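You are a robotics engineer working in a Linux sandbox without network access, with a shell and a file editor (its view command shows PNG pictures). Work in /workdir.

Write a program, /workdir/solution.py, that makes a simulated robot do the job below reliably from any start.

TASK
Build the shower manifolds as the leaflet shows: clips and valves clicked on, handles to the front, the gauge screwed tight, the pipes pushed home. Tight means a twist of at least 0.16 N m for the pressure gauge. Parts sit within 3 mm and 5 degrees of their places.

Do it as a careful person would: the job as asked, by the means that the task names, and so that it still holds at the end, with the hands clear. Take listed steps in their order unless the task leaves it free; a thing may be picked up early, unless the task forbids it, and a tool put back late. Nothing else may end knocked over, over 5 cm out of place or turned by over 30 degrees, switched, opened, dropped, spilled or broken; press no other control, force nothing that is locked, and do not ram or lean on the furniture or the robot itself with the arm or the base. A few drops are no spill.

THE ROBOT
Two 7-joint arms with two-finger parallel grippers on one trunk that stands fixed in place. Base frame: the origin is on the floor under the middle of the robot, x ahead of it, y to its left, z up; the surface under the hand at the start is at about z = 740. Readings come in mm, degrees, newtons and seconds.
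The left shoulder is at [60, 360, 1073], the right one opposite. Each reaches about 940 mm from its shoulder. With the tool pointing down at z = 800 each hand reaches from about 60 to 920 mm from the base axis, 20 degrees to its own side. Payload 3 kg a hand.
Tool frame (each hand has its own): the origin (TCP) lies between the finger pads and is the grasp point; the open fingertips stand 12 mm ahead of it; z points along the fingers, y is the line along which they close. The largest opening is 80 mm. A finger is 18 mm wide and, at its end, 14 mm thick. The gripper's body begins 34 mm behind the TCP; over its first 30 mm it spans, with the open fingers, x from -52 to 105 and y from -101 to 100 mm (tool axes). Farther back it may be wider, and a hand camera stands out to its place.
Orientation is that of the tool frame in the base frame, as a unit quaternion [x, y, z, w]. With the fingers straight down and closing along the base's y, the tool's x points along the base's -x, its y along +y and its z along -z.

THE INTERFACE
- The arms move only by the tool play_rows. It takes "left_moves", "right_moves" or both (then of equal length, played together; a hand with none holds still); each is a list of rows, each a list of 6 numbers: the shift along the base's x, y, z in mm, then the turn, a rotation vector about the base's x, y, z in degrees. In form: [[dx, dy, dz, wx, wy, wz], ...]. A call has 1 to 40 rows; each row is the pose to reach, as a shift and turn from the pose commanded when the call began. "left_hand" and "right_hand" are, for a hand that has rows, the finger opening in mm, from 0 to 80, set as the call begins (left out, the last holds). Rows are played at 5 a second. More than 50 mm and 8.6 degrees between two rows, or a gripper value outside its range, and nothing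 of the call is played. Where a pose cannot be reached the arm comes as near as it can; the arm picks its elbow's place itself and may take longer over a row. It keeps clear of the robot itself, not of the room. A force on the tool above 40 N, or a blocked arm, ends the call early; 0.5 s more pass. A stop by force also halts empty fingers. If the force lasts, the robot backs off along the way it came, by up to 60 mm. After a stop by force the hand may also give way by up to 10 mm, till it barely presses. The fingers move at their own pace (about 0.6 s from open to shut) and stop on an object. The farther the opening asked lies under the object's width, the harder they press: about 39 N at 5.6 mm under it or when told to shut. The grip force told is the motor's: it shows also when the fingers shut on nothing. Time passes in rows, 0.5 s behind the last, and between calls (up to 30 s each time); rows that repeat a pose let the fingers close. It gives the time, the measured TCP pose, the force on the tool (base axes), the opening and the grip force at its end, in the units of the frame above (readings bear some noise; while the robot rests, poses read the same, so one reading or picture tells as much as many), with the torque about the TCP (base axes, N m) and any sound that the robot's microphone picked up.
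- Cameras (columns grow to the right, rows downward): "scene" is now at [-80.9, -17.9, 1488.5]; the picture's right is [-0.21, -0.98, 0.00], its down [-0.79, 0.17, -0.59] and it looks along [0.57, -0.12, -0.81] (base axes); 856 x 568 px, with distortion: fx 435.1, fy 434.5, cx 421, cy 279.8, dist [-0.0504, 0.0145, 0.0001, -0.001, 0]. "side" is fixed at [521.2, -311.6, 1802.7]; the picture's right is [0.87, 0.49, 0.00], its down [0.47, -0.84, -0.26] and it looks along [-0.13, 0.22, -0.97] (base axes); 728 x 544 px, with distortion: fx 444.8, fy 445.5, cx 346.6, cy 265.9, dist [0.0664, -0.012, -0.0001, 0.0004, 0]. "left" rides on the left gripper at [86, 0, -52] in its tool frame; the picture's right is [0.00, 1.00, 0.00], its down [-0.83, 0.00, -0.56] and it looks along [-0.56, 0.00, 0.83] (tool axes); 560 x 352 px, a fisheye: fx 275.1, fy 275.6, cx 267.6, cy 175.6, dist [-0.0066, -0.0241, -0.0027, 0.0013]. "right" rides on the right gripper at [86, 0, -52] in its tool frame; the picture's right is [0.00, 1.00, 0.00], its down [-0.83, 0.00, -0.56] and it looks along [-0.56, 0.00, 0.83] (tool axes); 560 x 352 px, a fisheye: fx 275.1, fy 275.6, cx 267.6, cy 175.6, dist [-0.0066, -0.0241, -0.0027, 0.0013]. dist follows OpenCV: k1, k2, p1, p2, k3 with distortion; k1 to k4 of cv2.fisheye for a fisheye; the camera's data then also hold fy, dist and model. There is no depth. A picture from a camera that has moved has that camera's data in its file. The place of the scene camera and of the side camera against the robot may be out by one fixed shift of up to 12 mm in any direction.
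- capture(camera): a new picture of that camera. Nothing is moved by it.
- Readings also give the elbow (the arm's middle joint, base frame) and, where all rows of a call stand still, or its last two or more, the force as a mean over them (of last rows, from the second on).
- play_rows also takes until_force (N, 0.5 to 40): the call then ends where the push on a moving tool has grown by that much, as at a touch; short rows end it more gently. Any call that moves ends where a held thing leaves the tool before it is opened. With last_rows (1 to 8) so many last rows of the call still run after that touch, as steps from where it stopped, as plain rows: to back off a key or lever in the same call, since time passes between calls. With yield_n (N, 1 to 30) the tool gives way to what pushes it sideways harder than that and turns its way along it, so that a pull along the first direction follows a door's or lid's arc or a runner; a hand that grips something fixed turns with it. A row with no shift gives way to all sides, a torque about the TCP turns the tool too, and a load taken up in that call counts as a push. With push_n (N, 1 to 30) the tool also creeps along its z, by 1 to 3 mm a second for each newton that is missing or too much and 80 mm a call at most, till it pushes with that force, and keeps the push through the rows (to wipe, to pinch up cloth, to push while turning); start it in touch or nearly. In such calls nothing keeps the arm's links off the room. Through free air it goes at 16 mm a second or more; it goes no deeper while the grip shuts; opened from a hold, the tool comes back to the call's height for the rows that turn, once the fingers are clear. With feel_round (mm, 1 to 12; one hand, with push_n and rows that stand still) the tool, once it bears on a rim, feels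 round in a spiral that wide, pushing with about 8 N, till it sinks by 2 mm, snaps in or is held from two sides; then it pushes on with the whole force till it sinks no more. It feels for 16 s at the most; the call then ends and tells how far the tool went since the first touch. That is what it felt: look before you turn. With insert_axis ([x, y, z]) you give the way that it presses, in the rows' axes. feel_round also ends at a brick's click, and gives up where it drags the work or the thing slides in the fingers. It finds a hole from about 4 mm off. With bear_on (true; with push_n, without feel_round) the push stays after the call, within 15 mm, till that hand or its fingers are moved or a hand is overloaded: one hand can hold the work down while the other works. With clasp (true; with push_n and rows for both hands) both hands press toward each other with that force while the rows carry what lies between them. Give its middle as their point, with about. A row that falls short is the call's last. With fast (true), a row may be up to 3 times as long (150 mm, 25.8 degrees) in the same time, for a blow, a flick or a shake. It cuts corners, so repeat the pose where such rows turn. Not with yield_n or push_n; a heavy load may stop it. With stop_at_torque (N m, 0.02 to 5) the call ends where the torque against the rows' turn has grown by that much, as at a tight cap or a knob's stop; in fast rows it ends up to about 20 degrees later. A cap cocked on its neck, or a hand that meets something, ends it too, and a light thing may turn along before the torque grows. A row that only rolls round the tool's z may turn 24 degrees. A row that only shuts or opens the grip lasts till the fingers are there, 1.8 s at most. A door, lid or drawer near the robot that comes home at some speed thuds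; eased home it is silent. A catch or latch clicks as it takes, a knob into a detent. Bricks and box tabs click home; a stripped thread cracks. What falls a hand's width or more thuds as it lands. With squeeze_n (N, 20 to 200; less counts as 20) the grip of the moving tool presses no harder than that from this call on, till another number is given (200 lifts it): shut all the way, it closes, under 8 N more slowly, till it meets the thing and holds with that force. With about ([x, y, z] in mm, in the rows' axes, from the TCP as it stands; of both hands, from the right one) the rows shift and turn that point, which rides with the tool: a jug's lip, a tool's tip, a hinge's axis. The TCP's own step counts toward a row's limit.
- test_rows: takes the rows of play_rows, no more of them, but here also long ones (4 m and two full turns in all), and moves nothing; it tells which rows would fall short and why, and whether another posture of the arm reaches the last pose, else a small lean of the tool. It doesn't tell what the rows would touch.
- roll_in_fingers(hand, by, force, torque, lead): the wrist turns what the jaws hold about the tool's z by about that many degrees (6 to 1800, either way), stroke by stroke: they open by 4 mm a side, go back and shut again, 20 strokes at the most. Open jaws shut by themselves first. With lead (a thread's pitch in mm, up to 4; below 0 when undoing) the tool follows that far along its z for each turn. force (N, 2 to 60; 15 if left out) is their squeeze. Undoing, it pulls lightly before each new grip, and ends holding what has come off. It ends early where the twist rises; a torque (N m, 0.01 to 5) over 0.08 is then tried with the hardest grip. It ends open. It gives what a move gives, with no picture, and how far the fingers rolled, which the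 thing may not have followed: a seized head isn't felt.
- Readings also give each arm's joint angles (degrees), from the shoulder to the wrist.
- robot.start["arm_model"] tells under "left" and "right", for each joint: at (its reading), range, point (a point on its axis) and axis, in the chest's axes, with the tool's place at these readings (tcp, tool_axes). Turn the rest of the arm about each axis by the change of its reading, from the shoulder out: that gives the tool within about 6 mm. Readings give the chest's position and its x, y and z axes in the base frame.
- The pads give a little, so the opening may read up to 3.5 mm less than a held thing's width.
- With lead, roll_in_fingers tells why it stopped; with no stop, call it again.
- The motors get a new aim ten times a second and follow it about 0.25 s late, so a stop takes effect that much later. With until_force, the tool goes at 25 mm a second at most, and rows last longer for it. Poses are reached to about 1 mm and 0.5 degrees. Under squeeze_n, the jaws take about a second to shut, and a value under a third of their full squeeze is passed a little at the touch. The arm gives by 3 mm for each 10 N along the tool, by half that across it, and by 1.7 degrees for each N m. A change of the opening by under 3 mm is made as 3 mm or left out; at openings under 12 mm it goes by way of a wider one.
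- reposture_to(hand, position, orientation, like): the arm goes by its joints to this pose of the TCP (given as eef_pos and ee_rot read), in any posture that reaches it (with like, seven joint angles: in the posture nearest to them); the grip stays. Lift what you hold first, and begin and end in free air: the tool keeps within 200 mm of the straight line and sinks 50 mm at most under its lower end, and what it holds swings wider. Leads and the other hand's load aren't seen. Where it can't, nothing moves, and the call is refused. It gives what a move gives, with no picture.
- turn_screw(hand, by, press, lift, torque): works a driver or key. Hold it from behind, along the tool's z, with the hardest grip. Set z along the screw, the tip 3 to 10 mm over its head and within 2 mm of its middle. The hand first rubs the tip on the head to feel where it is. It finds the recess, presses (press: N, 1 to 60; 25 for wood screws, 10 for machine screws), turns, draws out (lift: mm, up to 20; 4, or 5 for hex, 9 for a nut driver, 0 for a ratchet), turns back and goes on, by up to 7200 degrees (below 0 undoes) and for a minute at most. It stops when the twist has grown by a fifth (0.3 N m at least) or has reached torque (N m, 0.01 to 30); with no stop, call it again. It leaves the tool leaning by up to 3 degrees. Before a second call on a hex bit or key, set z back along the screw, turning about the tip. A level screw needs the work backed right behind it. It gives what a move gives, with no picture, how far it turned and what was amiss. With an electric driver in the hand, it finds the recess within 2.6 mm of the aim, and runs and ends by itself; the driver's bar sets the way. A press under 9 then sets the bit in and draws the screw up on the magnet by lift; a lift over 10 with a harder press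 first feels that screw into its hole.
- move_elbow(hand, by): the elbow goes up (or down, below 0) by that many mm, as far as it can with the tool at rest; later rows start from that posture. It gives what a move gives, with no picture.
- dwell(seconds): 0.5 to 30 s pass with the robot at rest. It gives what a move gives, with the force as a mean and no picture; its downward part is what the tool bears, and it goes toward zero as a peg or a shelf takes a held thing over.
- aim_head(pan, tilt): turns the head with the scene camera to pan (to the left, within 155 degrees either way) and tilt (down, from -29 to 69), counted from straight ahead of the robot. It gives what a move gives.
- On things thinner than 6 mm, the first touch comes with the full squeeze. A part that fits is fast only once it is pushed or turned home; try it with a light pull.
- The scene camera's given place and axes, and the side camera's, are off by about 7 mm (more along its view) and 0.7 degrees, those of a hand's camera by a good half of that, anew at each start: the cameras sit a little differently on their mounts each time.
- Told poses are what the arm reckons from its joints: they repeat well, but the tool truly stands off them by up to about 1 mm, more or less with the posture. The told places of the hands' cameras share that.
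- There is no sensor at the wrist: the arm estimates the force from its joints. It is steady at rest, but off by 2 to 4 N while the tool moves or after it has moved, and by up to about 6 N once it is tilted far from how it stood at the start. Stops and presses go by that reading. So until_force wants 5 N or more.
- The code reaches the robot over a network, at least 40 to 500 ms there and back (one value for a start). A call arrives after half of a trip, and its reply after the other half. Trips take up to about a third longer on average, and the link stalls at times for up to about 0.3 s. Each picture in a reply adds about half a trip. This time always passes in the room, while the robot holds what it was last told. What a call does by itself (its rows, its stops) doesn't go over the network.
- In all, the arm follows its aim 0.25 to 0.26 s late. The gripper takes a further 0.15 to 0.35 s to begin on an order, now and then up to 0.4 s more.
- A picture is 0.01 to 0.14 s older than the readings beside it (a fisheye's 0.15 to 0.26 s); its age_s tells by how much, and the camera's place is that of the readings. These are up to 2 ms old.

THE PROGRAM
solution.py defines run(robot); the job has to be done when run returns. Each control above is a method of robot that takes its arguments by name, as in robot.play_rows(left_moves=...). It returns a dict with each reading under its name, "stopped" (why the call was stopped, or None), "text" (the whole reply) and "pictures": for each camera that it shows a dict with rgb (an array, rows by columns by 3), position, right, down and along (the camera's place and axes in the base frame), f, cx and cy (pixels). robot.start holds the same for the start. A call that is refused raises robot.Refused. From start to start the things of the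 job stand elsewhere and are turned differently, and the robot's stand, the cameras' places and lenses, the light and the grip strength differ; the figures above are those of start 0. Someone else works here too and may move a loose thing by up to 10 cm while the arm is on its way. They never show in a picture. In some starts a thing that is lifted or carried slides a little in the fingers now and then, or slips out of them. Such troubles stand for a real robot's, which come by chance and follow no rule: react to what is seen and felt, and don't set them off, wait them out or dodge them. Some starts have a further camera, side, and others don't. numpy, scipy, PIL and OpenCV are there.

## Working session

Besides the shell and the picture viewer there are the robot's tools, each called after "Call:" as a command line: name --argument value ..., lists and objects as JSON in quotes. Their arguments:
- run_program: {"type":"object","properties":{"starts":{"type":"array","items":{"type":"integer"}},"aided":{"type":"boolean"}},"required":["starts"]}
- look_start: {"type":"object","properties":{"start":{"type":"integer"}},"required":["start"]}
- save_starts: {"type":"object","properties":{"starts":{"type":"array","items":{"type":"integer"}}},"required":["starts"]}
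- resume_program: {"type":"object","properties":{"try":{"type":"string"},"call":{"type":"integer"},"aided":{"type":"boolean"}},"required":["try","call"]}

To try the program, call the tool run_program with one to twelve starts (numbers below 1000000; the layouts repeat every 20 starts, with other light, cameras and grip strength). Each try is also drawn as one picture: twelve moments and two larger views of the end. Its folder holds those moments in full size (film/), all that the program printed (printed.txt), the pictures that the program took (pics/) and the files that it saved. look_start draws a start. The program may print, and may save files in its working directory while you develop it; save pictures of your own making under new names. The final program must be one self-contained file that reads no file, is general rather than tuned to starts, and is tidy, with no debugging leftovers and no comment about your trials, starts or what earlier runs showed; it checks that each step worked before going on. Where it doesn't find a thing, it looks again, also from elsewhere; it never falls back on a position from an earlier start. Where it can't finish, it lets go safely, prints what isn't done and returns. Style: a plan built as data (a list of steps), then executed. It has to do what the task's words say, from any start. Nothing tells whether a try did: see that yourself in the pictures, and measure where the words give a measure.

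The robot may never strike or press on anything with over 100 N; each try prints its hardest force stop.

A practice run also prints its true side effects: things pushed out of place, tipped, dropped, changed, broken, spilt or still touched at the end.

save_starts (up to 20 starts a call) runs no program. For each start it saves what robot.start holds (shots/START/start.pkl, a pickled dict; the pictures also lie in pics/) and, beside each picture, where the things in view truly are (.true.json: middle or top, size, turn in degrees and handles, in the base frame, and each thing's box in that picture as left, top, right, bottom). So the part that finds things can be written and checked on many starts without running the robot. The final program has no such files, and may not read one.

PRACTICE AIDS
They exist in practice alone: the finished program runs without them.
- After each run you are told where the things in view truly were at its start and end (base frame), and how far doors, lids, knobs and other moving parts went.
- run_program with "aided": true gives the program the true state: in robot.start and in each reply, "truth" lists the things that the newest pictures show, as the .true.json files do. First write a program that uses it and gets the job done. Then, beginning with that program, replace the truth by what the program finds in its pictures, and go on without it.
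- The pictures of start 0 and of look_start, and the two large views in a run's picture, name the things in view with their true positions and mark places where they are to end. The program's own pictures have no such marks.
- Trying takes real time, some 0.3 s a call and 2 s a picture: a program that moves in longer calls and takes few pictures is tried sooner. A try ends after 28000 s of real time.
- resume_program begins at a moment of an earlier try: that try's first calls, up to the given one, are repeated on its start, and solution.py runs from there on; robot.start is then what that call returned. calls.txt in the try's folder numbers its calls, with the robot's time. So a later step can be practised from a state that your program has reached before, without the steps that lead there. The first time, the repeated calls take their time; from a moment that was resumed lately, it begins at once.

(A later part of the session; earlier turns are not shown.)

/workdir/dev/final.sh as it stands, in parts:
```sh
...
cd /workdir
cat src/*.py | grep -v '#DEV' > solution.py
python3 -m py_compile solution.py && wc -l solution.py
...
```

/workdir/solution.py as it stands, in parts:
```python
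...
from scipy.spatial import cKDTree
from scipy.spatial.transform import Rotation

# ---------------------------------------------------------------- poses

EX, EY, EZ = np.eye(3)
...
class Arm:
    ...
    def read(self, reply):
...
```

```bash
cd /workdir && sed -n 1445,1900p solution.py
```

```text
ENOUGH, LEAST = 6.0, 1.5
ROUND = range(0, 360, 15)
LEANS = (0, 12, -12, 24)


def crowding(gap):
    """What it costs to work with no more than this gap."""
    return 6 * (ENOUGH - min(gap, ENOUGH)) if gap >= LEAST else np.inf


class Hold:
    """A way to hold a part: the tool's pose in the part's frame and the width between the pads."""

    def __init__(self, tool, width, cost=0.0):
        self.tool, self.width, self.cost = tool, width, cost
        self.opening, self.narrowest = min(width + 13, 80) if width else 0, max(width - 8, width / 2)


def usable(kind, holds):
    """Those of the holds in which the open hand keeps clear of the part itself."""
    for hold in holds:
        hold.cost += crowding(clearance(hold.tool.inv()(POINTS[kind]), hand_solids(hold.opening), ENOUGH) + 1.5)
    return [hold for hold in holds if hold.cost < np.inf]


def from_above(at, width, yaws, leans=LEANS, cost=0.0):
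    return [Hold(Pose(at, facing(yaw, lean)), width, cost + abs(lean)) for yaw in yaws for lean in leans]


MOUNTING_HOLDS = {kind: usable(kind, holds) for kind, holds in {
    "manifold": from_above((-14, 0, 19), 24, (0, 180), (0, 10, -10)) + from_above((12, 0, 19), 24, (0, 180), (10, -10), 5),
    "clip": from_above((0, 0, 28), 51, (90, -90)),
    "gauge": from_above((0, 0, 37), 50, ROUND, (0,)),
    "valve": from_above((0, 0, 58), 25.4, ROUND),
    "pipe": from_above((0, 0, 78), 15.5, ROUND)}.items()}

# Where else the pads can take a part: a point, the line along which they close (None: any across its axis), width, cost.
PINCHES = {
    "manifold": [((-27.5, y, z), line, 30.5, 0) for y, z, line in ((0, 18, EY), (0, 6, EY), (-6, 12, EZ), (6, 12, EZ))],
    "clip": [((0, 0, 3), EX, 51, 0), ((0, 0, 18), EX, 51, 0), ((0, 0, 26), EY, 15.4, 5), ((0, 0, 27.4), EZ, 4.8, 10)]
    + [((x, 0, z), line, width, 15) for x in (-23.4, 23.4) for z, line, width in ((12, EX, 3.9), (3, EY, 15.4))],
    "gauge": [((0, 0, 11), None, 21, 0), ((0, 0, 36), None, 50, 0)],
    "valve": [((0, 0, 2), None, 25.4, 0), ((0, 0, 61), None, 25.4, 0), ((0, 0, 32), EZ, 64, 5),
              ((-7.9, 0, 32), EX, 38.6, 20)],
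    "pipe": [((0, 0, z), None, 15.5, 0) for z in (12, 30, 45, 60, 78)],
}

# The other poses, in a part's own frame, in which it looks the same; FREE_TURNING parts do at any turn as well.
GUISES = {"manifold": [Pose()], "clip": [Pose(), level((0, 0, 0), 180)], "gauge": [Pose()],
          "valve": [Pose()], "pipe": [Pose(), Pose((0, 0, 90), turn(180 * EX))]}
FREE_TURNING = ("gauge", "pipe")


def upright_guises(kind):
    if kind in FREE_TURNING:
        return [level((0, 0, 0), yaw) for yaw in range(0, 360, 30)]
    return [guise for guise in GUISES[kind] if guise.R[2, 2] > 0]


def lacking(tool, width, bench):
    """How much higher the tool has to be for its fingertips to clear the floor."""
    tips = tool([(x, side * (width / 2 + y), 12) for x in (-9, 9) for side in (-1, 1) for y in (0, 18)])
    return max((bench.floor(tips) + 1 - tips[:, 2]).max(), 0)


def resting_holds(kind, pose, bench):
    """The holds from above that a part offers as it rests, with the fingertips off the floor."""
    holds, axis = [], pose.R[:, 2]
    for point, line, width, cost in PINCHES[kind]:
        if line is not None:
            lines = [pose.R @ line]
        elif abs(axis[2]) > 0.9:
            lines = [pose.R @ turn(yaw * EZ) @ EX for yaw in range(0, 180, 20)]
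        else:
            lines = [turn(roll * axis) @ unit(np.cross(axis, EZ)) for roll in (0, 10, -10)]
        for y in [side * y for y in lines for side in (-1, 1) if abs(y[2]) < 0.5]:
            z, roll = unit(y[2] * y - EZ), abs(90 - angle(y, EZ))
            for lean in LEANS + (-24, 36):
                tool = Pose(pose(point), np.column_stack([np.cross(y, z), y, z]) @ turn(lean * EY))
                lack = lacking(tool, width, bench)
                if lack < 7.5:
                    holds.append(Hold(pose.inv() @ tool.shifted(lack * EZ), width, cost + abs(lean) + 2 * roll + lack))
    return usable(kind, holds)


def nearest_rest(kind, up):
    """The resting pose in which this direction of the part comes nearest to pointing up."""
    turns = upright_guises(kind) if kind in FREE_TURNING else [Pose()]
    guises = GUISES[kind] + [END_FOR_END] * (kind == "valve")
    return max((resting @ guise @ spin for resting, _, _ in RESTS[kind] for guise in guises for spin in turns),
               key=lambda pose: pose.R[2] @ up)


def passing(tool, opening, solids):
    """The least gap to the solids while the hand comes straight in to the pose, or leaves it."""
    points = surface_points(outfit(tool, opening), 6.0)
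    return min(clearance(points - back * tool.R[:, 2], solids, ENOUGH) for back in (0, 12, 24, 36, 48))


def cheapest(options, surcharge):
    """Of (estimate, option) pairs the one that costs least with its surcharge: (cost, option)."""
    best = (np.inf, None)
    for estimate, option in sorted(options, key=lambda pair: pair[0]):
        if estimate >= best[0]:
            break
        cost = estimate + surcharge(option)
        if cost < best[0]:
            best = (cost, option)
    return best


# A hand in a hold on a part that is at a pose.
Stance = namedtuple("Stance", "arm pose hold")
# How a part gets from one stance to another; if two hands share the work, they meet with the part at that pose.
Way = namedtuple("Way", "cost part start end meeting")


class Planner:
    """Finds ways to move one part among the others."""

    def __init__(self, crew, part, *without):
        self.crew, self.bench, self.part, self.known = crew, crew.bench, part, {}
        self.space = Space(self.bench, self.bench.obstacles(part, *without))

    def estimate(self, stance):
        """The cost of a stance as far as it is quickly told: a lean, a twisted wrist, the other arm's side."""
        arm, tool = stance.arm, stance.pose @ stance.hold.tool
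        across = (self.bench.plate.t[1] - tool.t[1]) * arm.outward
        if across > 300 or tool.R[2, 2] > -0.7:
            return np.inf
        yaw = abs(wrap(heading(-tool.R[:, 0]) + 25 * arm.outward))
        return stance.hold.cost + 0.05 * yaw + 0.3 * max(yaw - 100, 0) + 0.3 * max(across - 130, 0)

    def judge(self, stance):
        """The rest of its cost: want of room or reach, and having failed there before."""
        arm, tool = stance.arm, stance.pose @ stance.hold.tool
        cost = crowding(self.space.room(outfit(tool, stance.hold.opening), ENOUGH))
        for up in (0, 60, 110):
            pose = arm.kin.eased(tool.shifted(up * EZ))
            joints = arm.kin.solve(pose, 2.0) if cost < np.inf and (up or pose.gap(tool)[1] < 0.5) else None
            if joints is None:
                return np.inf
            cost += max(joints[3] - 163, 0) + max(30 - joints[3], 0) / 2 + pose.gap(tool)[1]
        gaps = [pose.gap(tool) for who, pose in self.crew.failed if who is arm]
        return cost + 25 * sum(distance < 70 and turned < 20 for distance, turned in gaps)

    def surcharge(self, stances):
        total = 0.0
        for stance in stances:
            if total < np.inf and stance not in self.known:
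                self.known[stance] = self.judge(stance)
            total += self.known.get(stance, 0.0)
        return total

    def best(self, stances, count=1):
        """The few cheapest of the stances that work, as (cost, stance)."""
        options, chosen = [(self.estimate(stance), stance) for stance in stances], []
        while len(chosen) < count:
            cost, stance = cheapest(options, lambda s: self.surcharge([s]))
            if stance is None:
                break
            chosen.append((cost, stance))
            options = [option for option in options if option[1] is not stance]
        return chosen

    def direct(self, pose, seats):
        """One hand takes the part as it is to be mounted."""
        starts = [Stance(arm, pose @ guise, hold) for guise in GUISES[self.part.kind]
                  for arm in self.crew.arms.values() for hold in MOUNTING_HOLDS[self.part.kind]]
        options = [(first + self.estimate(end), (start, end)) for start in starts
                   if (first := self.estimate(start)) < np.inf for end in [start._replace(pose=s) for s in seats]]
        cost, stances = cheapest(options, self.surcharge)
        return Way(cost, self.part, *stances, None) if stances else None

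    def handed_on(self, pose, seats):
        """One hand takes the part as it lies, and the other takes it over as it is to be mounted."""
        kind = self.part.kind
        for arm in sorted(self.crew.arms.values(), key=lambda a: (self.bench.plate.t[1] - pose.t[1]) * a.outward):
            starts = [Stance(arm, guise, hold) for guise in [pose @ g for g in GUISES[kind] if g.R[2, 2] < 0] + [pose]
                      for hold in resting_holds(kind, guise, self.bench)
                      if np.linalg.norm(hold.tool.t - MOUNTING_HOLDS[kind][-1].tool.t) > 23 and hold.tool.R[2, 0] < 0.5]
            starts = self.best(starts, 4)
            ends = [Stance(self.crew.other(arm), seat, hold) for seat in seats for hold in MOUNTING_HOLDS[kind]]
            ends = self.best(ends, 8) if starts else []
            pairs = [(first + second, start, end) for first, start in starts for second, end in ends]
            for cost, start, end in sorted(pairs, key=lambda pair: pair[0]):
                meeting = self.meeting(start, end)
                if meeting:
                    return Way(cost + 100, self.part, start, end, meeting)
        return None

    def meeting(self, *stances):
        """A pose of the part in the air at which both hands can hold it, or None."""
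        left, right = sorted(stances, key=lambda stance: stance.arm.side)
        hands = [outfit(stance.hold.tool, stance.hold.opening) for stance in (left, right)]
        for moving, holding in ((left.hold, right.hold), (right.hold, left.hold)):
            if passing(moving.tool, moving.opening, outfit(holding.tool, holding.width)) < 3:
                return None
        a, b = left.hold.tool.R[:, 2], right.hold.tool.R[:, 2]
        y = unit(b - a)
        up = -(a + b) if angle(a, b) < 160 else left.hold.tool.R[:, 0]
        x = unit(np.cross(y, up))
        frame = np.array([x, y, np.cross(x, y)])
        for roll, pitch in ((0, 0), (15, 0), (-15, 0), (0, -25), (0, -60), (0, 25), (0, -90), (0, 90), (0, 180)):
            R = turn(pitch * EY) @ turn(roll * EX) @ frame
            for height in (130, 160, 190, 230, 270):
                for spot in ((470, 0), (470, -90), (470, 90)):
                    pose = Pose(vec(*spot, self.bench.table + height) - R @ MIDDLE[self.part.kind], R)
                    if (all(self.space.room(placed(hand, pose), 22) >= 22 for hand in hands)
                            and all(s.arm.kin.solve(backed(pose @ s.hold.tool, back), 12) is not None
                                    for s in stances for back in (0, 60))):
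                        return pose
        return None

    def to_seat(self, pose, seats):
        return self.direct(pose, seats) or self.handed_on(pose, seats)

    def free_spots(self, avoid):
        """Level places on the trays and the plate with room about them, as (cost, point). A manifold goes on the rails."""
        bench, points = self.bench, self.space.points
        spots = [tray((x, y, 0)) for tray in bench.trays.values() for x in range(-120, 121, 15) for y in range(-75, 76, 15)]
        if self.part.kind == "manifold" and "left" in bench.trays:
            spots = [bench.trays["left"]((14, y, RAIL - 2)) for y in range(-15, 76, 15)]
        spots = np.array(spots + [bench.plate((x, -142, 0)) for x in (-60, 0, 60)])
        low, tall = (cKDTree(points[points[:, 2] > bench.table + z, :2]).query(spots[:, :2])[0] for z in (14, 45))
        costs = 0.05 * np.linalg.norm(spots - self.part.middle, axis=1) + 2 * np.maximum(45 - low, 0)
        costs += 0.3 * np.maximum(120 - tall, 0)
        chosen = []
        for cost, spot in sorted(zip(costs, spots), key=lambda pair: pair[0]):
            if (len(chosen) < 12 and all(np.linalg.norm(spot - other) > 40 for _, other in chosen)
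                    and (avoid is None or np.linalg.norm((spot - avoid)[:2]) > 140)):
                chosen.append((cost, spot))
        return chosen

    def put_aside(self, starts, seats=None, avoid=None, worst=30.0):
        """From one of the (cost, stance) pairs to a free spot: one from which it gets to a seat, or one far from a point."""
        options, spots, yaws = [], self.free_spots(avoid), range(0, 360, 180 if self.part.kind == "manifold" else 30)
        for first, start in starts:
            tool, width = start.hold.tool, start.hold.width
            resting = nearest_rest(self.part.kind, -tool.R[:, 2])
            if angle(resting.R @ tool.R[:, 2], -EZ) > 40:
                resting = rest(self.part.kind, rotvec(DOWN @ tool.R.T))
            for second, spot in spots:
                hold = Hold(tool.shifted(lacking(Pose(spot) @ resting @ tool, width, self.bench) * resting.R[2]), width)
                ends = [Stance(start.arm, level(spot, yaw) @ resting, hold) for yaw in yaws]
                options += [(first + second + self.estimate(end), (start, end)) for end in ends]
        for cost, (start, end) in sorted(options, key=lambda pair: pair[0])[:300]:
            if (cost < np.inf and self.space.room(placed(self.part.shape, end.pose.shifted(6 * EZ)), ENOUGH) > 5
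                    and self.surcharge([end]) < worst and (seats is None or self.to_seat(end.pose, seats))):
                return Way(cost, self.part, start, end, None)
        return None

    def aside(self, seats=None, avoid=None):
        """A way to move the part from where it rests to a free spot."""
        kind, pose = self.part.kind, self.part.squared
        holds = resting_holds(kind, pose, self.bench) + MOUNTING_HOLDS[kind]
        return self.put_aside(self.best([Stance(a, pose, h) for a in self.crew.arms.values() for h in holds], 3), seats, avoid)


def making_room(crew, parts, seats):
    """A way to shift one of the parts, or else a neighbour that hems it in, so that it can be mounted afterwards."""
    for part in parts:
        way = Planner(crew, part).aside(seats)
        if way:
            return way
    pairs = [(np.linalg.norm((other.middle - part.middle)[:2]), part, other)
             for part in parts for other in crew.bench.loose if other is not part]
    pairs = [pair[1:] for pair in sorted(pairs, key=lambda pair: pair[0]) if pair[0] < 140]
    freeing = (pair for pair in pairs if Planner(crew, *pair).to_seat(pair[0].pose, seats))
    for candidates in (freeing, pairs):
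        for part, other in candidates:
            way = Planner(crew, other).aside(avoid=part.middle)
            if way:
                return way
    for part in parts:
        way = Planner(crew, part).aside(avoid=part.middle)
        if way:
            return way
    crew.forget(parts[0])
    crew.mistaken.append(parts[0].middle)
    raise Lost(f"no hand can get at a {parts[0]}", parts[0].middle)


# ---------------------------------------------------------------- taking and holding

def hover(part, tool):
    """The tool's pose, drawn up along the pads till the fingertips are well over the part."""
    up = EZ - tool.R[2, 1] * tool.R[:, 1]
    return tool.shifted(up / up[2] * max(part.points[:, 2].max() + 26 - tool.t[2], 30))


def close_in(arm, part, approach, tool):
    """Brings the open fingers round the part. Where they meet something, they keep closer to it on one side, then the other."""
    narrower = arm.opening - 4
    for aside in (0, 1.5, -1.5):
        route = [pose.shifted(aside * tool.R[:, 1]) for pose in (approach, tool)]
        if aside:
            arm.move(route[0], opening=narrower, rest=2)
        if not arm.move(*route, step=8, until_force=9) or arm.pose.gap(route[1])[0] < 3:
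            return
        arm.withdraw(approach.t - arm.pose.t)
    raise Lost(f"the fingers met something on their way to the {part}", part.middle)


def examine(crew, valve):
    """Looks at a lying valve from close by and square to its axis, to tell its ends apart."""
    arm, others = crew.nearest(valve.middle), crew.bench.solids(valve)
    yaw = wrap(-arm.outward * heading(valve.pose.R[:, 2]) + 60, 180) + 30
    views = crew.look_round(arm, valve.middle, [(175, yaw, tilt) for tilt in (5, 30)])
    valve.examined = True
    if views:
        share = settle(valve, views, others)
        if share < 0.5:
            crew.forget(valve)
            crew.mistaken.append(valve.middle)
            raise Lost(f"the {valve} is not where it was", valve.middle)
        valve.pose = tell_ends(valve, views, others)


def pick(crew, part, stance):
    """Looks closely at a loose part and lifts it. Leaves it and tells so if it is turned otherwise than was thought."""
    (arm, guise, hold), thought, bench = stance, part.pose, crew.bench
    crew.travel(arm, hover(part, guise @ hold.tool), opening=hold.opening)
    views = [arm.look()]
    pose, share = locate(part, views, bench.solids(part), shift=3, lift=0.4, lean=0.4, spin=3, reach=8)
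    if share < (0.4 if part.confirmed else 0.52):
        crew.forget(part)
        crew.mistaken.append(part.middle)
        raise Lost(f"the {part} is not where it was", part.middle)
    part.pose, tool = pose, pose @ thought.inv() @ guise @ hold.tool
    if pose.gap(thought)[1] > 12:
        return False
    for other in bench.loose:
        near = other is not part and np.linalg.norm(other.middle - part.middle) < 130
        if near and not other.confirmed and is_gone(other, views, bench.solids(other)):
            crew.forget(other)
            raise Lost(f"a {other} is not where it was", other.middle)
    if Space(bench, bench.obstacles(part)).room(outfit(tool, hold.opening), ENOUGH) < 0:
        raise Trouble(f"the {part} lies too close to something for that grip")
    close_in(arm, part, hover(part, tool), tool)
    arm.take(part, hold)
    crew.forget(part)
    if arm.move(tool.shifted(32 * EZ), step=12) not in (None, "short"):
        arm.release()
        arm.withdraw(50 * EZ)
        raise Lost(f"the {part} did not come up", part.middle)
    return True


def likely_slides(view, part, tool, grip, others):
    """The shifts and tilts between the pads of the tool, as six numbers each, at which the part's borders show best."""
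    steps = np.arange(-15, 15.1, 1.5)
    shifts, found = vec(*[(x, 0, z) for x in steps for z in steps]), []
    for tilt in np.arange(-36, 36.1, 2):
        borders = outline(view, placed(part.shape, tool @ Pose(R=turn(tilt * EY)) @ grip), others + view.blockers, view.pose, 7)
        if len(borders.u) > 12:
            pixels, across = view.project(borders.points[:, None] + shifts @ tool.R.T), 2.5 * borders.normal[:, None]
            shown = contrast(borders.inner, view.sample(pixels - across), view.sample(pixels + across))
            score = (shown * view.inside(pixels)).mean(0)
            found.append((score.max(), vec(*shifts[score.argmax()], 0, tilt, 0)))
    return [slide for _, slide in sorted(found, key=lambda pair: -pair[0])[:5]]


def find_grip(arm, view, others):
    """How the picture shows the part to sit in the fingers, and the share of it that shows. End on, it tells nothing new."""
    part, doubt = arm.part, arm.doubt
    if part.kind in ("valve", "pipe") and angle(arm.grip.R[:, 2] * np.sign(arm.grip.R[0, 2]), CAMERA.t) < 35:
        return arm.grip, 1.0
    down = -view.tool.R[2] * vec(1, 0, 1) if view.tool.R[2, 2] < -0.7 else EZ

    def moved(x):
        return Pose().nudged(x[:6]).shifted(x[7] * down) @ arm.grip @ level((0, 0, 0), x[6])

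    def fitted(play, tilt, sag, spans, start=np.zeros(8)):
        sigma = (play, 0.2 * doubt, play, 0.15, tilt, 0.4, {"valve": 4.0, "clip": 1.2}.get(part.kind, 0), sag)
        x, share, count = fit(lambda x: [(view.pose, placed(part.shape, view.tool @ moved(x)))], sigma, [view], others,
                              spans, bloom=float(part.kind != "clip"), start=start)
        return share * min(1.0, count / 30), x

    def best(fits):
        return max(fits, key=lambda pair: pair[0])

    share, x = best(fitted(0.6 * doubt, 0.5 * doubt, 0, spans) for spans in ((3, 3, 2), (8, 5, 3, 2)))
    starts = [x] + [vec(*slide, 0, 0) for slide in (likely_slides(view, part, view.tool, arm.grip, []) if share < 0.8 else [])]
    for play, tilt in ((0.6 * doubt, 0.5 * doubt), (0.6 * doubt, 10), (6, 10)):
        better, slid = best(fitted(play, tilt, 10, (6, 4, 3, 2), start) for start in starts)
        distance, turned = moved(slid).gap(moved(x))
        if better > max(share + 0.07, 0.55) and (distance > 1.5 or turned > 2):
            share, x = better, slid
    return moved(x) if share > 0.4 else arm.grip, share


def has_slid(grip, before):
    distance, turned = grip.gap(before)
    return distance > 5 or turned > 6


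def watch_grip(holder, view):
    """Finds from the other hand's picture how the part sits in the holder's fingers. Gives the share of it that shows."""
    part, hand = holder.part, placed(hand_solids(holder.opening, 1.5), holder.goal)

    def fitted(grip):
        part.pose = holder.goal @ grip
        return refine(part, [view], hand, shift=2, lift=2, lean=2, spin=2, reach=12)

    pose, share = fitted(holder.grip)
    for slide in likely_slides(view, part, holder.goal, holder.grip, hand) if share < 0.7 else []:
        slid, better = fitted(Pose().nudged(slide) @ holder.grip)
        if better > max(share + 0.05, 0.6):
            pose, share = slid, better
    if share > 0.4:
        holder.grip = holder.goal.inv() @ pose
    return share


def hand_over(crew, giver, stance, meeting):
    """The other hand takes the part over in the air."""
    (taker, _, hold), part = stance, giver.part
    crew.travel(giver, meeting @ giver.grip.inv())
    before, giver.grip = giver.grip, find_grip(giver, giver.look(), [])[0]
    if has_slid(giver.grip, before):
        giver.move(meeting @ giver.grip.inv(), step=15)
    crew.travel(taker, backed(giver.goal @ giver.grip @ hold.tool, 45), opening=hold.opening)
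    if watch_grip(giver, taker.look()) < 0.4:
        raise Trouble(f"the {taker.side} hand does not see the {part} in the other")
    part.pose = giver.goal @ giver.grip
    tool = part.pose @ hold.tool
    if passing(tool, hold.opening, outfit(giver.goal, giver.opening)) < 0:
        raise Trouble(f"the {part} has slid too far to be handed over")
    close_in(taker, part, backed(tool, 35), tool)
    taker.take(part, hold, doubt=2.5)
    giver.release()
    giver.withdraw(-60 * giver.goal.R[:, 2])


def set_down(crew, stance):
    """Puts the held part down gently."""
    (arm, pose, hold), bench = stance, crew.bench
    part, tool = arm.part, pose @ hold.tool
    crew.travel(arm, tool.shifted(32 * EZ))
    arm.grip = find_grip(arm, arm.look(), bench.solids())[0]
    righted = pose @ arm.grip.inv()
    righted = righted.shifted(lacking(righted, hold.width, bench) * EZ)
    if righted.gap(tool)[1] < 25 and Space(bench, bench.obstacles()).room(outfit(righted, hold.opening), ENOUGH) > 0:
        tool = righted
    arm.move(tool.shifted(22 * EZ), tool.shifted(-5 * EZ), step=4, until_force=6)
    arm.release()
    part.pose, part.confirmed = pose, False
    bench.loose.append(part)
    arm.withdraw(45 * EZ)


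def put_away(crew, arm):
    """Frees the hand of what it holds."""
    arm.part.pose = arm.pose @ arm.grip
    planner = Planner(crew, arm.part)
```

```bash
cd /workdir && sed -n 1900,2290p solution.py
```

```text
    planner = Planner(crew, arm.part)
    for worst in (30.0, 1000.0):
        for hold in (Hold(arm.grip.inv(), arm.hold.width), arm.hold):
            way = planner.put_aside([(0.0, Stance(arm, arm.part.pose, hold))], worst=worst)
            if way:
                return set_down(crew, way.end)
    raise Trouble(f"there is no place to put the {arm.part} down")


def choose_way(crew, parts, seats):
    """The best way to bring one of the parts onto a seat, or None."""
    planners = [Planner(crew, part) for part in parts if part.pose.gap(part.squared)[1] < 12]
    ways = [way for p in planners if (way := p.direct(p.part.pose, seats))]
    for part in [] if ways else parts:
        if part.kind == "valve" and part.lying and not part.examined:
            examine(crew, part)
    ways = ways or [way for p in planners if (way := p.handed_on(p.part.pose, seats))]
    return min(ways, key=lambda way: way.cost, default=None)


def lying_on_seat(bench, step):
    """The loose parts that take up the room of the step's part."""
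    kind, colour = step.sort
    room = [s for up in (0, 25) for s in placed(SOLIDS[kind](colour), bench.seat(step).shifted(up * EZ))]
    return [part for part in bench.loose if clearance(part.points, room) < 1]


def fetch(crew, step):
    """Gets a part for the step into a hand, held as it is mounted. Gives the stance in which that is done."""
    seats = [crew.bench.seat(step) @ guise for guise in upright_guises(step.sort[0])]
    for _ in range(8):
        parts = [part for part in crew.bench.loose if part.sort == step.sort]
        if not parts:
            raise Lost(f"no part for the {step.name} is in sight", seats[0].t)
        blocking = lying_on_seat(crew.bench, step)
        parts = [part for part in parts if part in blocking][:1] or parts
        clearing = (Planner(crew, part).aside(avoid=seats[0].t) for part in blocking if part not in parts)
        way = next(filter(None, clearing), None)
        onward = None if way else choose_way(crew, parts, seats)
        way = way or onward or making_room(crew, parts, seats)
        if pick(crew, way.part, way.start):
            if way.meeting:
                hand_over(crew, way.start.arm, way.end, way.meeting)
            if onward:
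                return way.end
            set_down(crew, way.end)
    raise Trouble(f"no part for the {step.name} can be got at")


# ---------------------------------------------------------------- mounting

# How a part goes on: the height over its seat under which it is surely in, the push that sends it home, whether it clicks.
Joint = namedtuple("Joint", "entered push clicks")
JOINTS = {"manifold": Joint(20, 0, False), "clip": Joint(10.8, 22, True), "gauge": Joint(8.7, 0, False),
          "valve": Joint(17.8, 26, True), "pipe": Joint(11, 15, False)}
STIFFNESS = 1.6
THREAD_PITCH = 1.5
TIGHT = 0.35
CHECK_VIEWS = ((200, 0, 10), (200, 70, 10))
FINAL_VIEWS = ((280, 0, 5), (280, 60, 5), (280, -45, 5))


def find_seat(bench, step, views, others):
    """The step's seat as the views show the thing that carries it, and the share of that thing's borders that show."""
    base = bench.mounted.get(step.base)
    solids = base.solids if base else placed(PLATE, bench.plate)
    rest_of_them = [s for part in bench.parts(base) for s in part.solids] + (placed(PLATE[2:], bench.plate) if base else [])
    seat = bench.seat(step)

    def moved(x):
        return seat.nudged(vec(*x[:3], 0, 0, x[3]))

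    def model(x):
        return [(view.pose, placed(solids, moved(x) @ seat.inv())) for view in views]

    x, share, _ = fit(model, (1.5, 1.5, 0.3, 0.15), views, rest_of_them + others, spans=(9, 5, 3, 2))
    return moved(x), share


def line_up(crew, arm, step, guise):
    """Brings the held part over its seat. Gives the tool's pose at which it is home.

    Where the grip is in doubt, it is looked at again from higher up, with the part clear of the seat behind it.
    """
    bench, part = crew.bench, arm.part
    for _ in range(3):
        crew.travel(arm, (bench.seat(step) @ guise @ arm.grip.inv()).shifted(33 * EZ))
        view = arm.look()
        grip, share = find_grip(arm, view, bench.solids())
        if share < 0.7 or has_slid(grip, arm.grip):
            arm.move(arm.goal.shifted(45 * EZ))
            second, shown = find_grip(arm, arm.look(), bench.solids())
            grip = second if shown > share - 0.1 else grip
        arm.grip, before = grip, arm.grip
        seat, share = find_seat(bench, step, [view], placed(part.shape, view.tool @ arm.grip))
        tool = seat @ guise @ arm.grip.inv()
        if share < 0.3:
            raise Lost(f"the seat of the {step.name} is not as it was", seat.t)
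        if tool.R[2, 2] > -0.8 or Space(bench, bench.obstacles()).room(outfit(tool, arm.opening + 6), ENOUGH) < 0:
            raise Trouble(f"the {part} has slid too far in the fingers")
        if not has_slid(grip, before):
            break
    return tool


def enter(arm, tool, joint):
    """Lowers the held part into its mouth, feeling for it where it meets the rim. Tells whether it went in.

    A pipe is first given firm pushes, for the chamfer to lead it in: feeling round may turn the valve under it.
    """
    def is_in():
        return arm.pose.t[2] - tool.t[2] < joint.entered

    touched = arm.move(tool.shifted(27 * EZ), tool.shifted(-9 * EZ), step=3, until_force=7)
    if not touched or arm.pose.t[2] < tool.t[2] - 5:
        return False
    for _ in range(2):
        if arm.part.kind == "pipe" and not is_in():
            arm.move(tool.shifted(-9 * EZ), step=2, until_force=joint.push + 2)
    if is_in():
        return True
    clicks = arm.clicks
    arm.move(push_n=11, feel_round=3, insert_axis=[0, 0, -1], rest=3)
    if arm.clicks > clicks:
        return True
    went_in, aside = is_in(), (arm.pose.t - tool.t) * vec(1, 1, 0)
    arm.move(arm.goal.shifted(10 / STIFFNESS * EZ), step=3)
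    arm.aim = arm.reading
    if went_in:
        arm.move(Pose((*(tool.t + aside / 2)[:2], arm.pose.t[2]), tool.R))
    return went_in


def push(arm, force, travel):
    """Pushes straight down with the force; what is pushed may go down by that travel."""
    arm.move(arm.goal.shifted(-(travel + force / STIFFNESS + 5) * EZ), step=2, until_force=force, rest=0)


def screw_tight(arm):
    """Turns the held part down its thread until a fresh grip meets the full twist at once."""
    arm.part = None
    for _ in range(6):
        arm.read(arm.robot.roll_in_fingers(hand=arm.side, by=1800, force=15, torque=TIGHT, lead=THREAD_PITCH))
        arm.aim = arm.reading
        if "twist" in (arm.reply["stopped"] or "") and abs(arm.reply["fingers rolled"]) < 60:
            return True
    return False


def stance_on(crew, part, holds):
    """The best way for a hand to get at a mounted part in one of the holds, or None."""
    stances = Planner(crew, part).best([Stance(arm, part.pose, hold) for arm in crew.arms.values() for hold in holds])
    return stances[0][1] if stances else None


def pressing_holds(part):
    return from_above((0, 0, POINTS[part.kind][:, 2].max() + 12), 0, range(0, 360, 30))


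def press_on(crew, part):
    """Presses a part home with the shut fingertips. Gives the arm that did it."""
    stance = stance_on(crew, part, pressing_holds(part))
    if stance is None:
        raise Trouble(f"no hand can press on the {part}")
    arm, tool = stance.arm, part.pose @ stance.hold.tool
    crew.travel(arm, tool.shifted(25 * EZ), opening=0)
    arm.move(tool.shifted(-9 * EZ), step=3, until_force=7)
    push(arm, JOINTS[part.kind].push + 4, 6)
    arm.withdraw(45 * EZ)
    return arm


def reclick(crew):
    """Where something was heard to pop, presses the clips again, the nearest most often, until one has clicked."""
    def clicks():
        return sum(each.clicks for each in crew.arms.values())

    clips = [part for part in crew.bench.mounted.values() if part.kind == "clip"]
    for arm in crew.arms.values():
        for where in list(arm.pops):
            clips.sort(key=lambda part: np.linalg.norm(part.middle - where))
            before = clicks()
            for clip in clips[:1] + clips + clips[:1]:
                if clicks() == before and stance_on(crew, clip, pressing_holds(clip)):
                    press_on(crew, clip)
            if clicks() == before:
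                print("not sure: something popped, and no clip has clicked again")
            del arm.pops[0]


def adjust(crew, part, pose):
    """Grips a mounted part and slides or turns it to the pose. Gives the arm that did it, or None if there is no room."""
    holds = from_above((-140, 0, 14), 21.8, (0, 180)) if part.kind == "manifold" else MOUNTING_HOLDS[part.kind]
    stance = stance_on(crew, part, holds)
    if stance is None:
        return None
    arm, _, hold = stance
    tool = part.pose @ hold.tool
    crew.travel(arm, hover(part, tool), opening=hold.opening)
    arm.look()
    close_in(arm, part, hover(part, tool), tool)
    arm.take(part, hold)
    arm.move(pose @ hold.tool, step=1, swing=1.5, rest=2, until_force=18)
    arm.release()
    arm.withdraw(hover(part, tool).t - tool.t)
    part.pose = pose
    return arm


def take_off_pipe(crew, part):
    """Makes room about a mounted part: the nearest pipe is put by, and its step is to be done again."""
    pipes = [other for other in crew.bench.mounted.values() if other.kind == "pipe"]
    pipe = min(pipes, key=lambda other: np.linalg.norm(other.middle - part.middle), default=None)
    way = pipe and Planner(crew, pipe).aside()
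    if not way:
        raise Trouble(f"no hand can set the {part} right")
    if pick(crew, pipe, way.start):
        set_down(crew, way.end)


def measure(crew, part, views):
    """How a mounted part sits: its pose against its seat, and the share of its borders that show."""
    bench = crew.bench
    seat, _ = find_seat(bench, part.step, views, [])
    spin = 0 if part.kind in FREE_TURNING else 4
    pose, share = locate(part, views, bench.solids(part), shift=2.5, lift=4, lean=1.5, spin=spin, reach=9)
    off = min((seat.inv() @ pose @ guise for guise in GUISES[part.kind]), key=lambda p: p.gap(Pose())[1])
    return off, share


def fault(part, off, slack=1.0):
    """What is wrong with a part that sits like this, or None."""
    sideways, yaw = np.hypot(*off.t[:2]), 0 if part.kind in FREE_TURNING else abs(heading(off.R[:, 0]))
    if sideways > 6 or off.t[2] > JOINTS[part.kind].entered or angle(off.R[:, 2], EZ) > (2.5 if part.kind == "manifold" else 7):
        return "off"
    if off.t[2] > 3 and part.kind != "manifold":
        return "high"
    if (part.kind == "manifold" and abs(off.t[0]) > 1.7 * slack) or (part.kind == "valve" and yaw > 2.7 * slack):
        return "askew"
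    return None


def confirm(crew, part, views, home=True):
    """Checks in the views that the part sits in its place, and mends what it can."""
    bench, step = crew.bench, part.step
    for _ in range(6):
        off, share = measure(crew, part, views)
        if share < 0.5 or fault(part, off):
            views = crew.look_round(crew.nearest(part.middle), part.middle, CHECK_VIEWS) or views
            off, share = measure(crew, part, views)
        wrong, seat = fault(part, off), bench.seat(step)
        if share < 0.35 or wrong == "off" or (wrong and part.kind == "gauge"):
            crew.forget(part)
            raise Lost(f"the {step.name} does not sit in its place", seat.t)
        part.pose = seat @ level((off.t[0] * (part.kind == "manifold"), 0, 0), heading(off.R[:, 0]) * (part.kind == "valve"))
        if wrong == "high" or not home:
            views, home = [press_on(crew, part).look()], True
        elif wrong and (arm := adjust(crew, part, seat)):
            views = [arm.look()]
        elif fault(part, off, slack=1.45):
            take_off_pipe(crew, part)
        else:
            return
    print(f"not sure: the {step.name} could not be set quite right")


def mount(crew, step):
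    """Fetches a part, puts it on its seat and checks it."""
    bench, joint = crew.bench, JOINTS[step.sort[0]]
    if step.name in bench.mounted:
        part = bench.mounted[step.name]
        return confirm(crew, part, crew.look_round(crew.nearest(part.middle), part.middle, CHECK_VIEWS), not joint.clicks)
    arm, pose, _ = fetch(crew, step)
    part, clicks, guise = arm.part, arm.clicks, bench.seat(step).inv() @ pose
    for _ in range(3):
        tool = line_up(crew, arm, step, guise)
        if enter(arm, tool, joint):
            break
        arm.withdraw((tool.t[2] + 33 - arm.pose.t[2]) * EZ)
        base = bench.mounted.get(step.base)
        if part.kind == "pipe" and fault(base, measure(crew, base, [arm.look()])[0]) == "askew":
            crew.done.discard(step.base)
            raise Trouble(f"the {step.base} has turned")
    else:
        raise Trouble(f"the {part} does not go onto its seat")
    sank_freely = arm.pose.t[2] - tool.t[2] < 4
    if joint.push:
        push(arm, joint.push, arm.pose.t[2] - tool.t[2])
    if part.kind == "valve" and sank_freely and arm.clicks == clicks:
        arm.withdraw(40 * EZ)
        arm.grip, arm.hold = arm.grip @ END_FOR_END, Hold(END_FOR_END @ arm.hold.tool, arm.hold.width)
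        raise Trouble(f"the {part} is upside down")
    tight = part.kind != "gauge" or screw_tight(arm)
    arm.release()
    arm.withdraw(45 * EZ)
    if not tight:
        raise Lost("the gauge does not come tight", tool.t)
    part.pose, part.step, bench.mounted[step.name] = bench.seat(step), step, part
    confirm(crew, part, [arm.look()], arm.clicks > clicks or not joint.clicks)


def inspect(crew, _step):
    """Looks the whole work over once more."""
    bench = crew.bench
    views = crew.look_round(crew.nearest(bench.plate.t), bench.plate((0, 0, 60)), FINAL_VIEWS)
    for part in (part for part in list(bench.mounted.values()) if part.step):
        off, share = measure(crew, part, views)
        if share < 0.35 or fault(part, off):
            confirm(crew, part, views)


def recover(crew, trouble):
    """Empties the hands and finds the parts again after a trouble."""
    if crew.sought:
        crew.failed.append(crew.sought)
    for arm in crew.arms.values():
        if arm.part:
            put_away(crew, arm)
    if isinstance(trouble, Lost):
        take_stock(crew, trouble.where)


def clear_hands(crew, _step):
    for arm in crew.arms.values():
        if arm.part:
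            put_away(crew, arm)
    for arm in crew.arms.values():
        crew.park(arm)


# ---------------------------------------------------------------- the plan

class Step:
    """One thing to do; for a part to mount also its sort, the step that it sits on (None: the plate) and its seat there."""

    def __init__(self, action, name, sort=None, base=None, seat=None):
        self.action, self.name, self.sort, self.base, self.seat = action, name, sort, base, seat


ROWS = {"red": "hot", "blue": "cold"}
PORTS = [("red", 1), ("red", 2), ("blue", 1), ("blue", 2), ("blue", 3)]

PLAN = [
    Step(survey, "survey"),
    *[Step(mount, f"{row} manifold", ("manifold", colour), None, level((ROW_X[colour], 0, SEAT_Z), -90))
      for colour, row in ROWS.items()],
    *[Step(mount, f"{row} {end} clip", ("clip", "white"), None, Pose((ROW_X[colour], y, SEAT_Z + 0.8)))
      for end, y in zip(("left", "right"), CRADLE_Y) for colour, row in reversed(ROWS.items())],
    Step(mount, "gauge", ("gauge", "black"), "hot manifold", Pose((PITCH, 0, PORT_Z + 1.1))),
    *[Step(mount, f"{colour} valve {n}", ("valve", colour), f"{ROWS[colour]} manifold", level(((n - 2) * PITCH, 0, PORT_Z), 90))
      for colour, n in PORTS],
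    Step(inspect, "check before the pipes"),
    *[Step(mount, f"{colour} pipe {n}", ("pipe", colour), f"{colour} valve {n}", Pose((0, 0, 42.5))) for colour, n in PORTS],
    Step(inspect, "final check"),
    Step(clear_hands, "clearing the hands"),
]
ATTEMPTS = 8


def run(robot):
    crew, failures, trouble = Crew(robot), Counter(), None
    mishaps = (Trouble, ValueError, robot.Refused)

    def remaining():
        return [step for step in PLAN if step.name not in crew.done]

    while remaining() and max(failures.values(), default=0) < ATTEMPTS:
        step = remaining()[0]
        try:
            if trouble is None:
                step.action(crew, step)
                reclick(crew)
                crew.done.add(step.name)
            elif step.action is not survey:
                recover(crew, trouble)
            trouble = None
        except mishaps as error:
            print(f"{step.name}: {error}")
            failures[step.name] += 1
            trouble = error
    if remaining():
        print("not done:", ", ".join(step.name for step in remaining()))
        try:
            if crew.bench:
                clear_hands(crew, None)
        except mishaps as error:
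            print(f"the hands are not clear: {error}")
```

```bash
cd /workdir && cp solution.py /tmp/before.py && python3 - <<'E'
import glob,re
for p in sorted(glob.glob('src/*.py')):
    s=open(p).read(); o=s
    s=re.sub(r'(# -{20,} [^\n]*)\n\n(def |class )', r'\1\n\n\n\2', s)
    s=s.replace('from scipy.spatial.transform import Rotation\n\n# ---','from scipy.spatial.transform import Rotation\n\n\n# ---')
    s=s.replace('3.0)\n\n# ---','3.0)\n\n\n# ---')
    if s!=o: open(p,'w').write(s)
E
dev/final.sh; diff -B /tmp/before.py solution.py && echo same-but-blank-lines; python3 - <<'E'
import ast
print(ast.dump(ast.parse(open('/tmp/before.py').read()))==ast.dump(ast.parse(open('/workdir/solution.py').read())))
E
cp solution.py dev/final_v3.py; md5sum solution.py
```

```text
2293 solution.py
once: ['__call__', '__matmul__', '__str__', 'run']
attrs never read: set()
long: []
same-but-blank-lines
True
9875d8ceace778b6753276875cfd6cfb  solution.py
```

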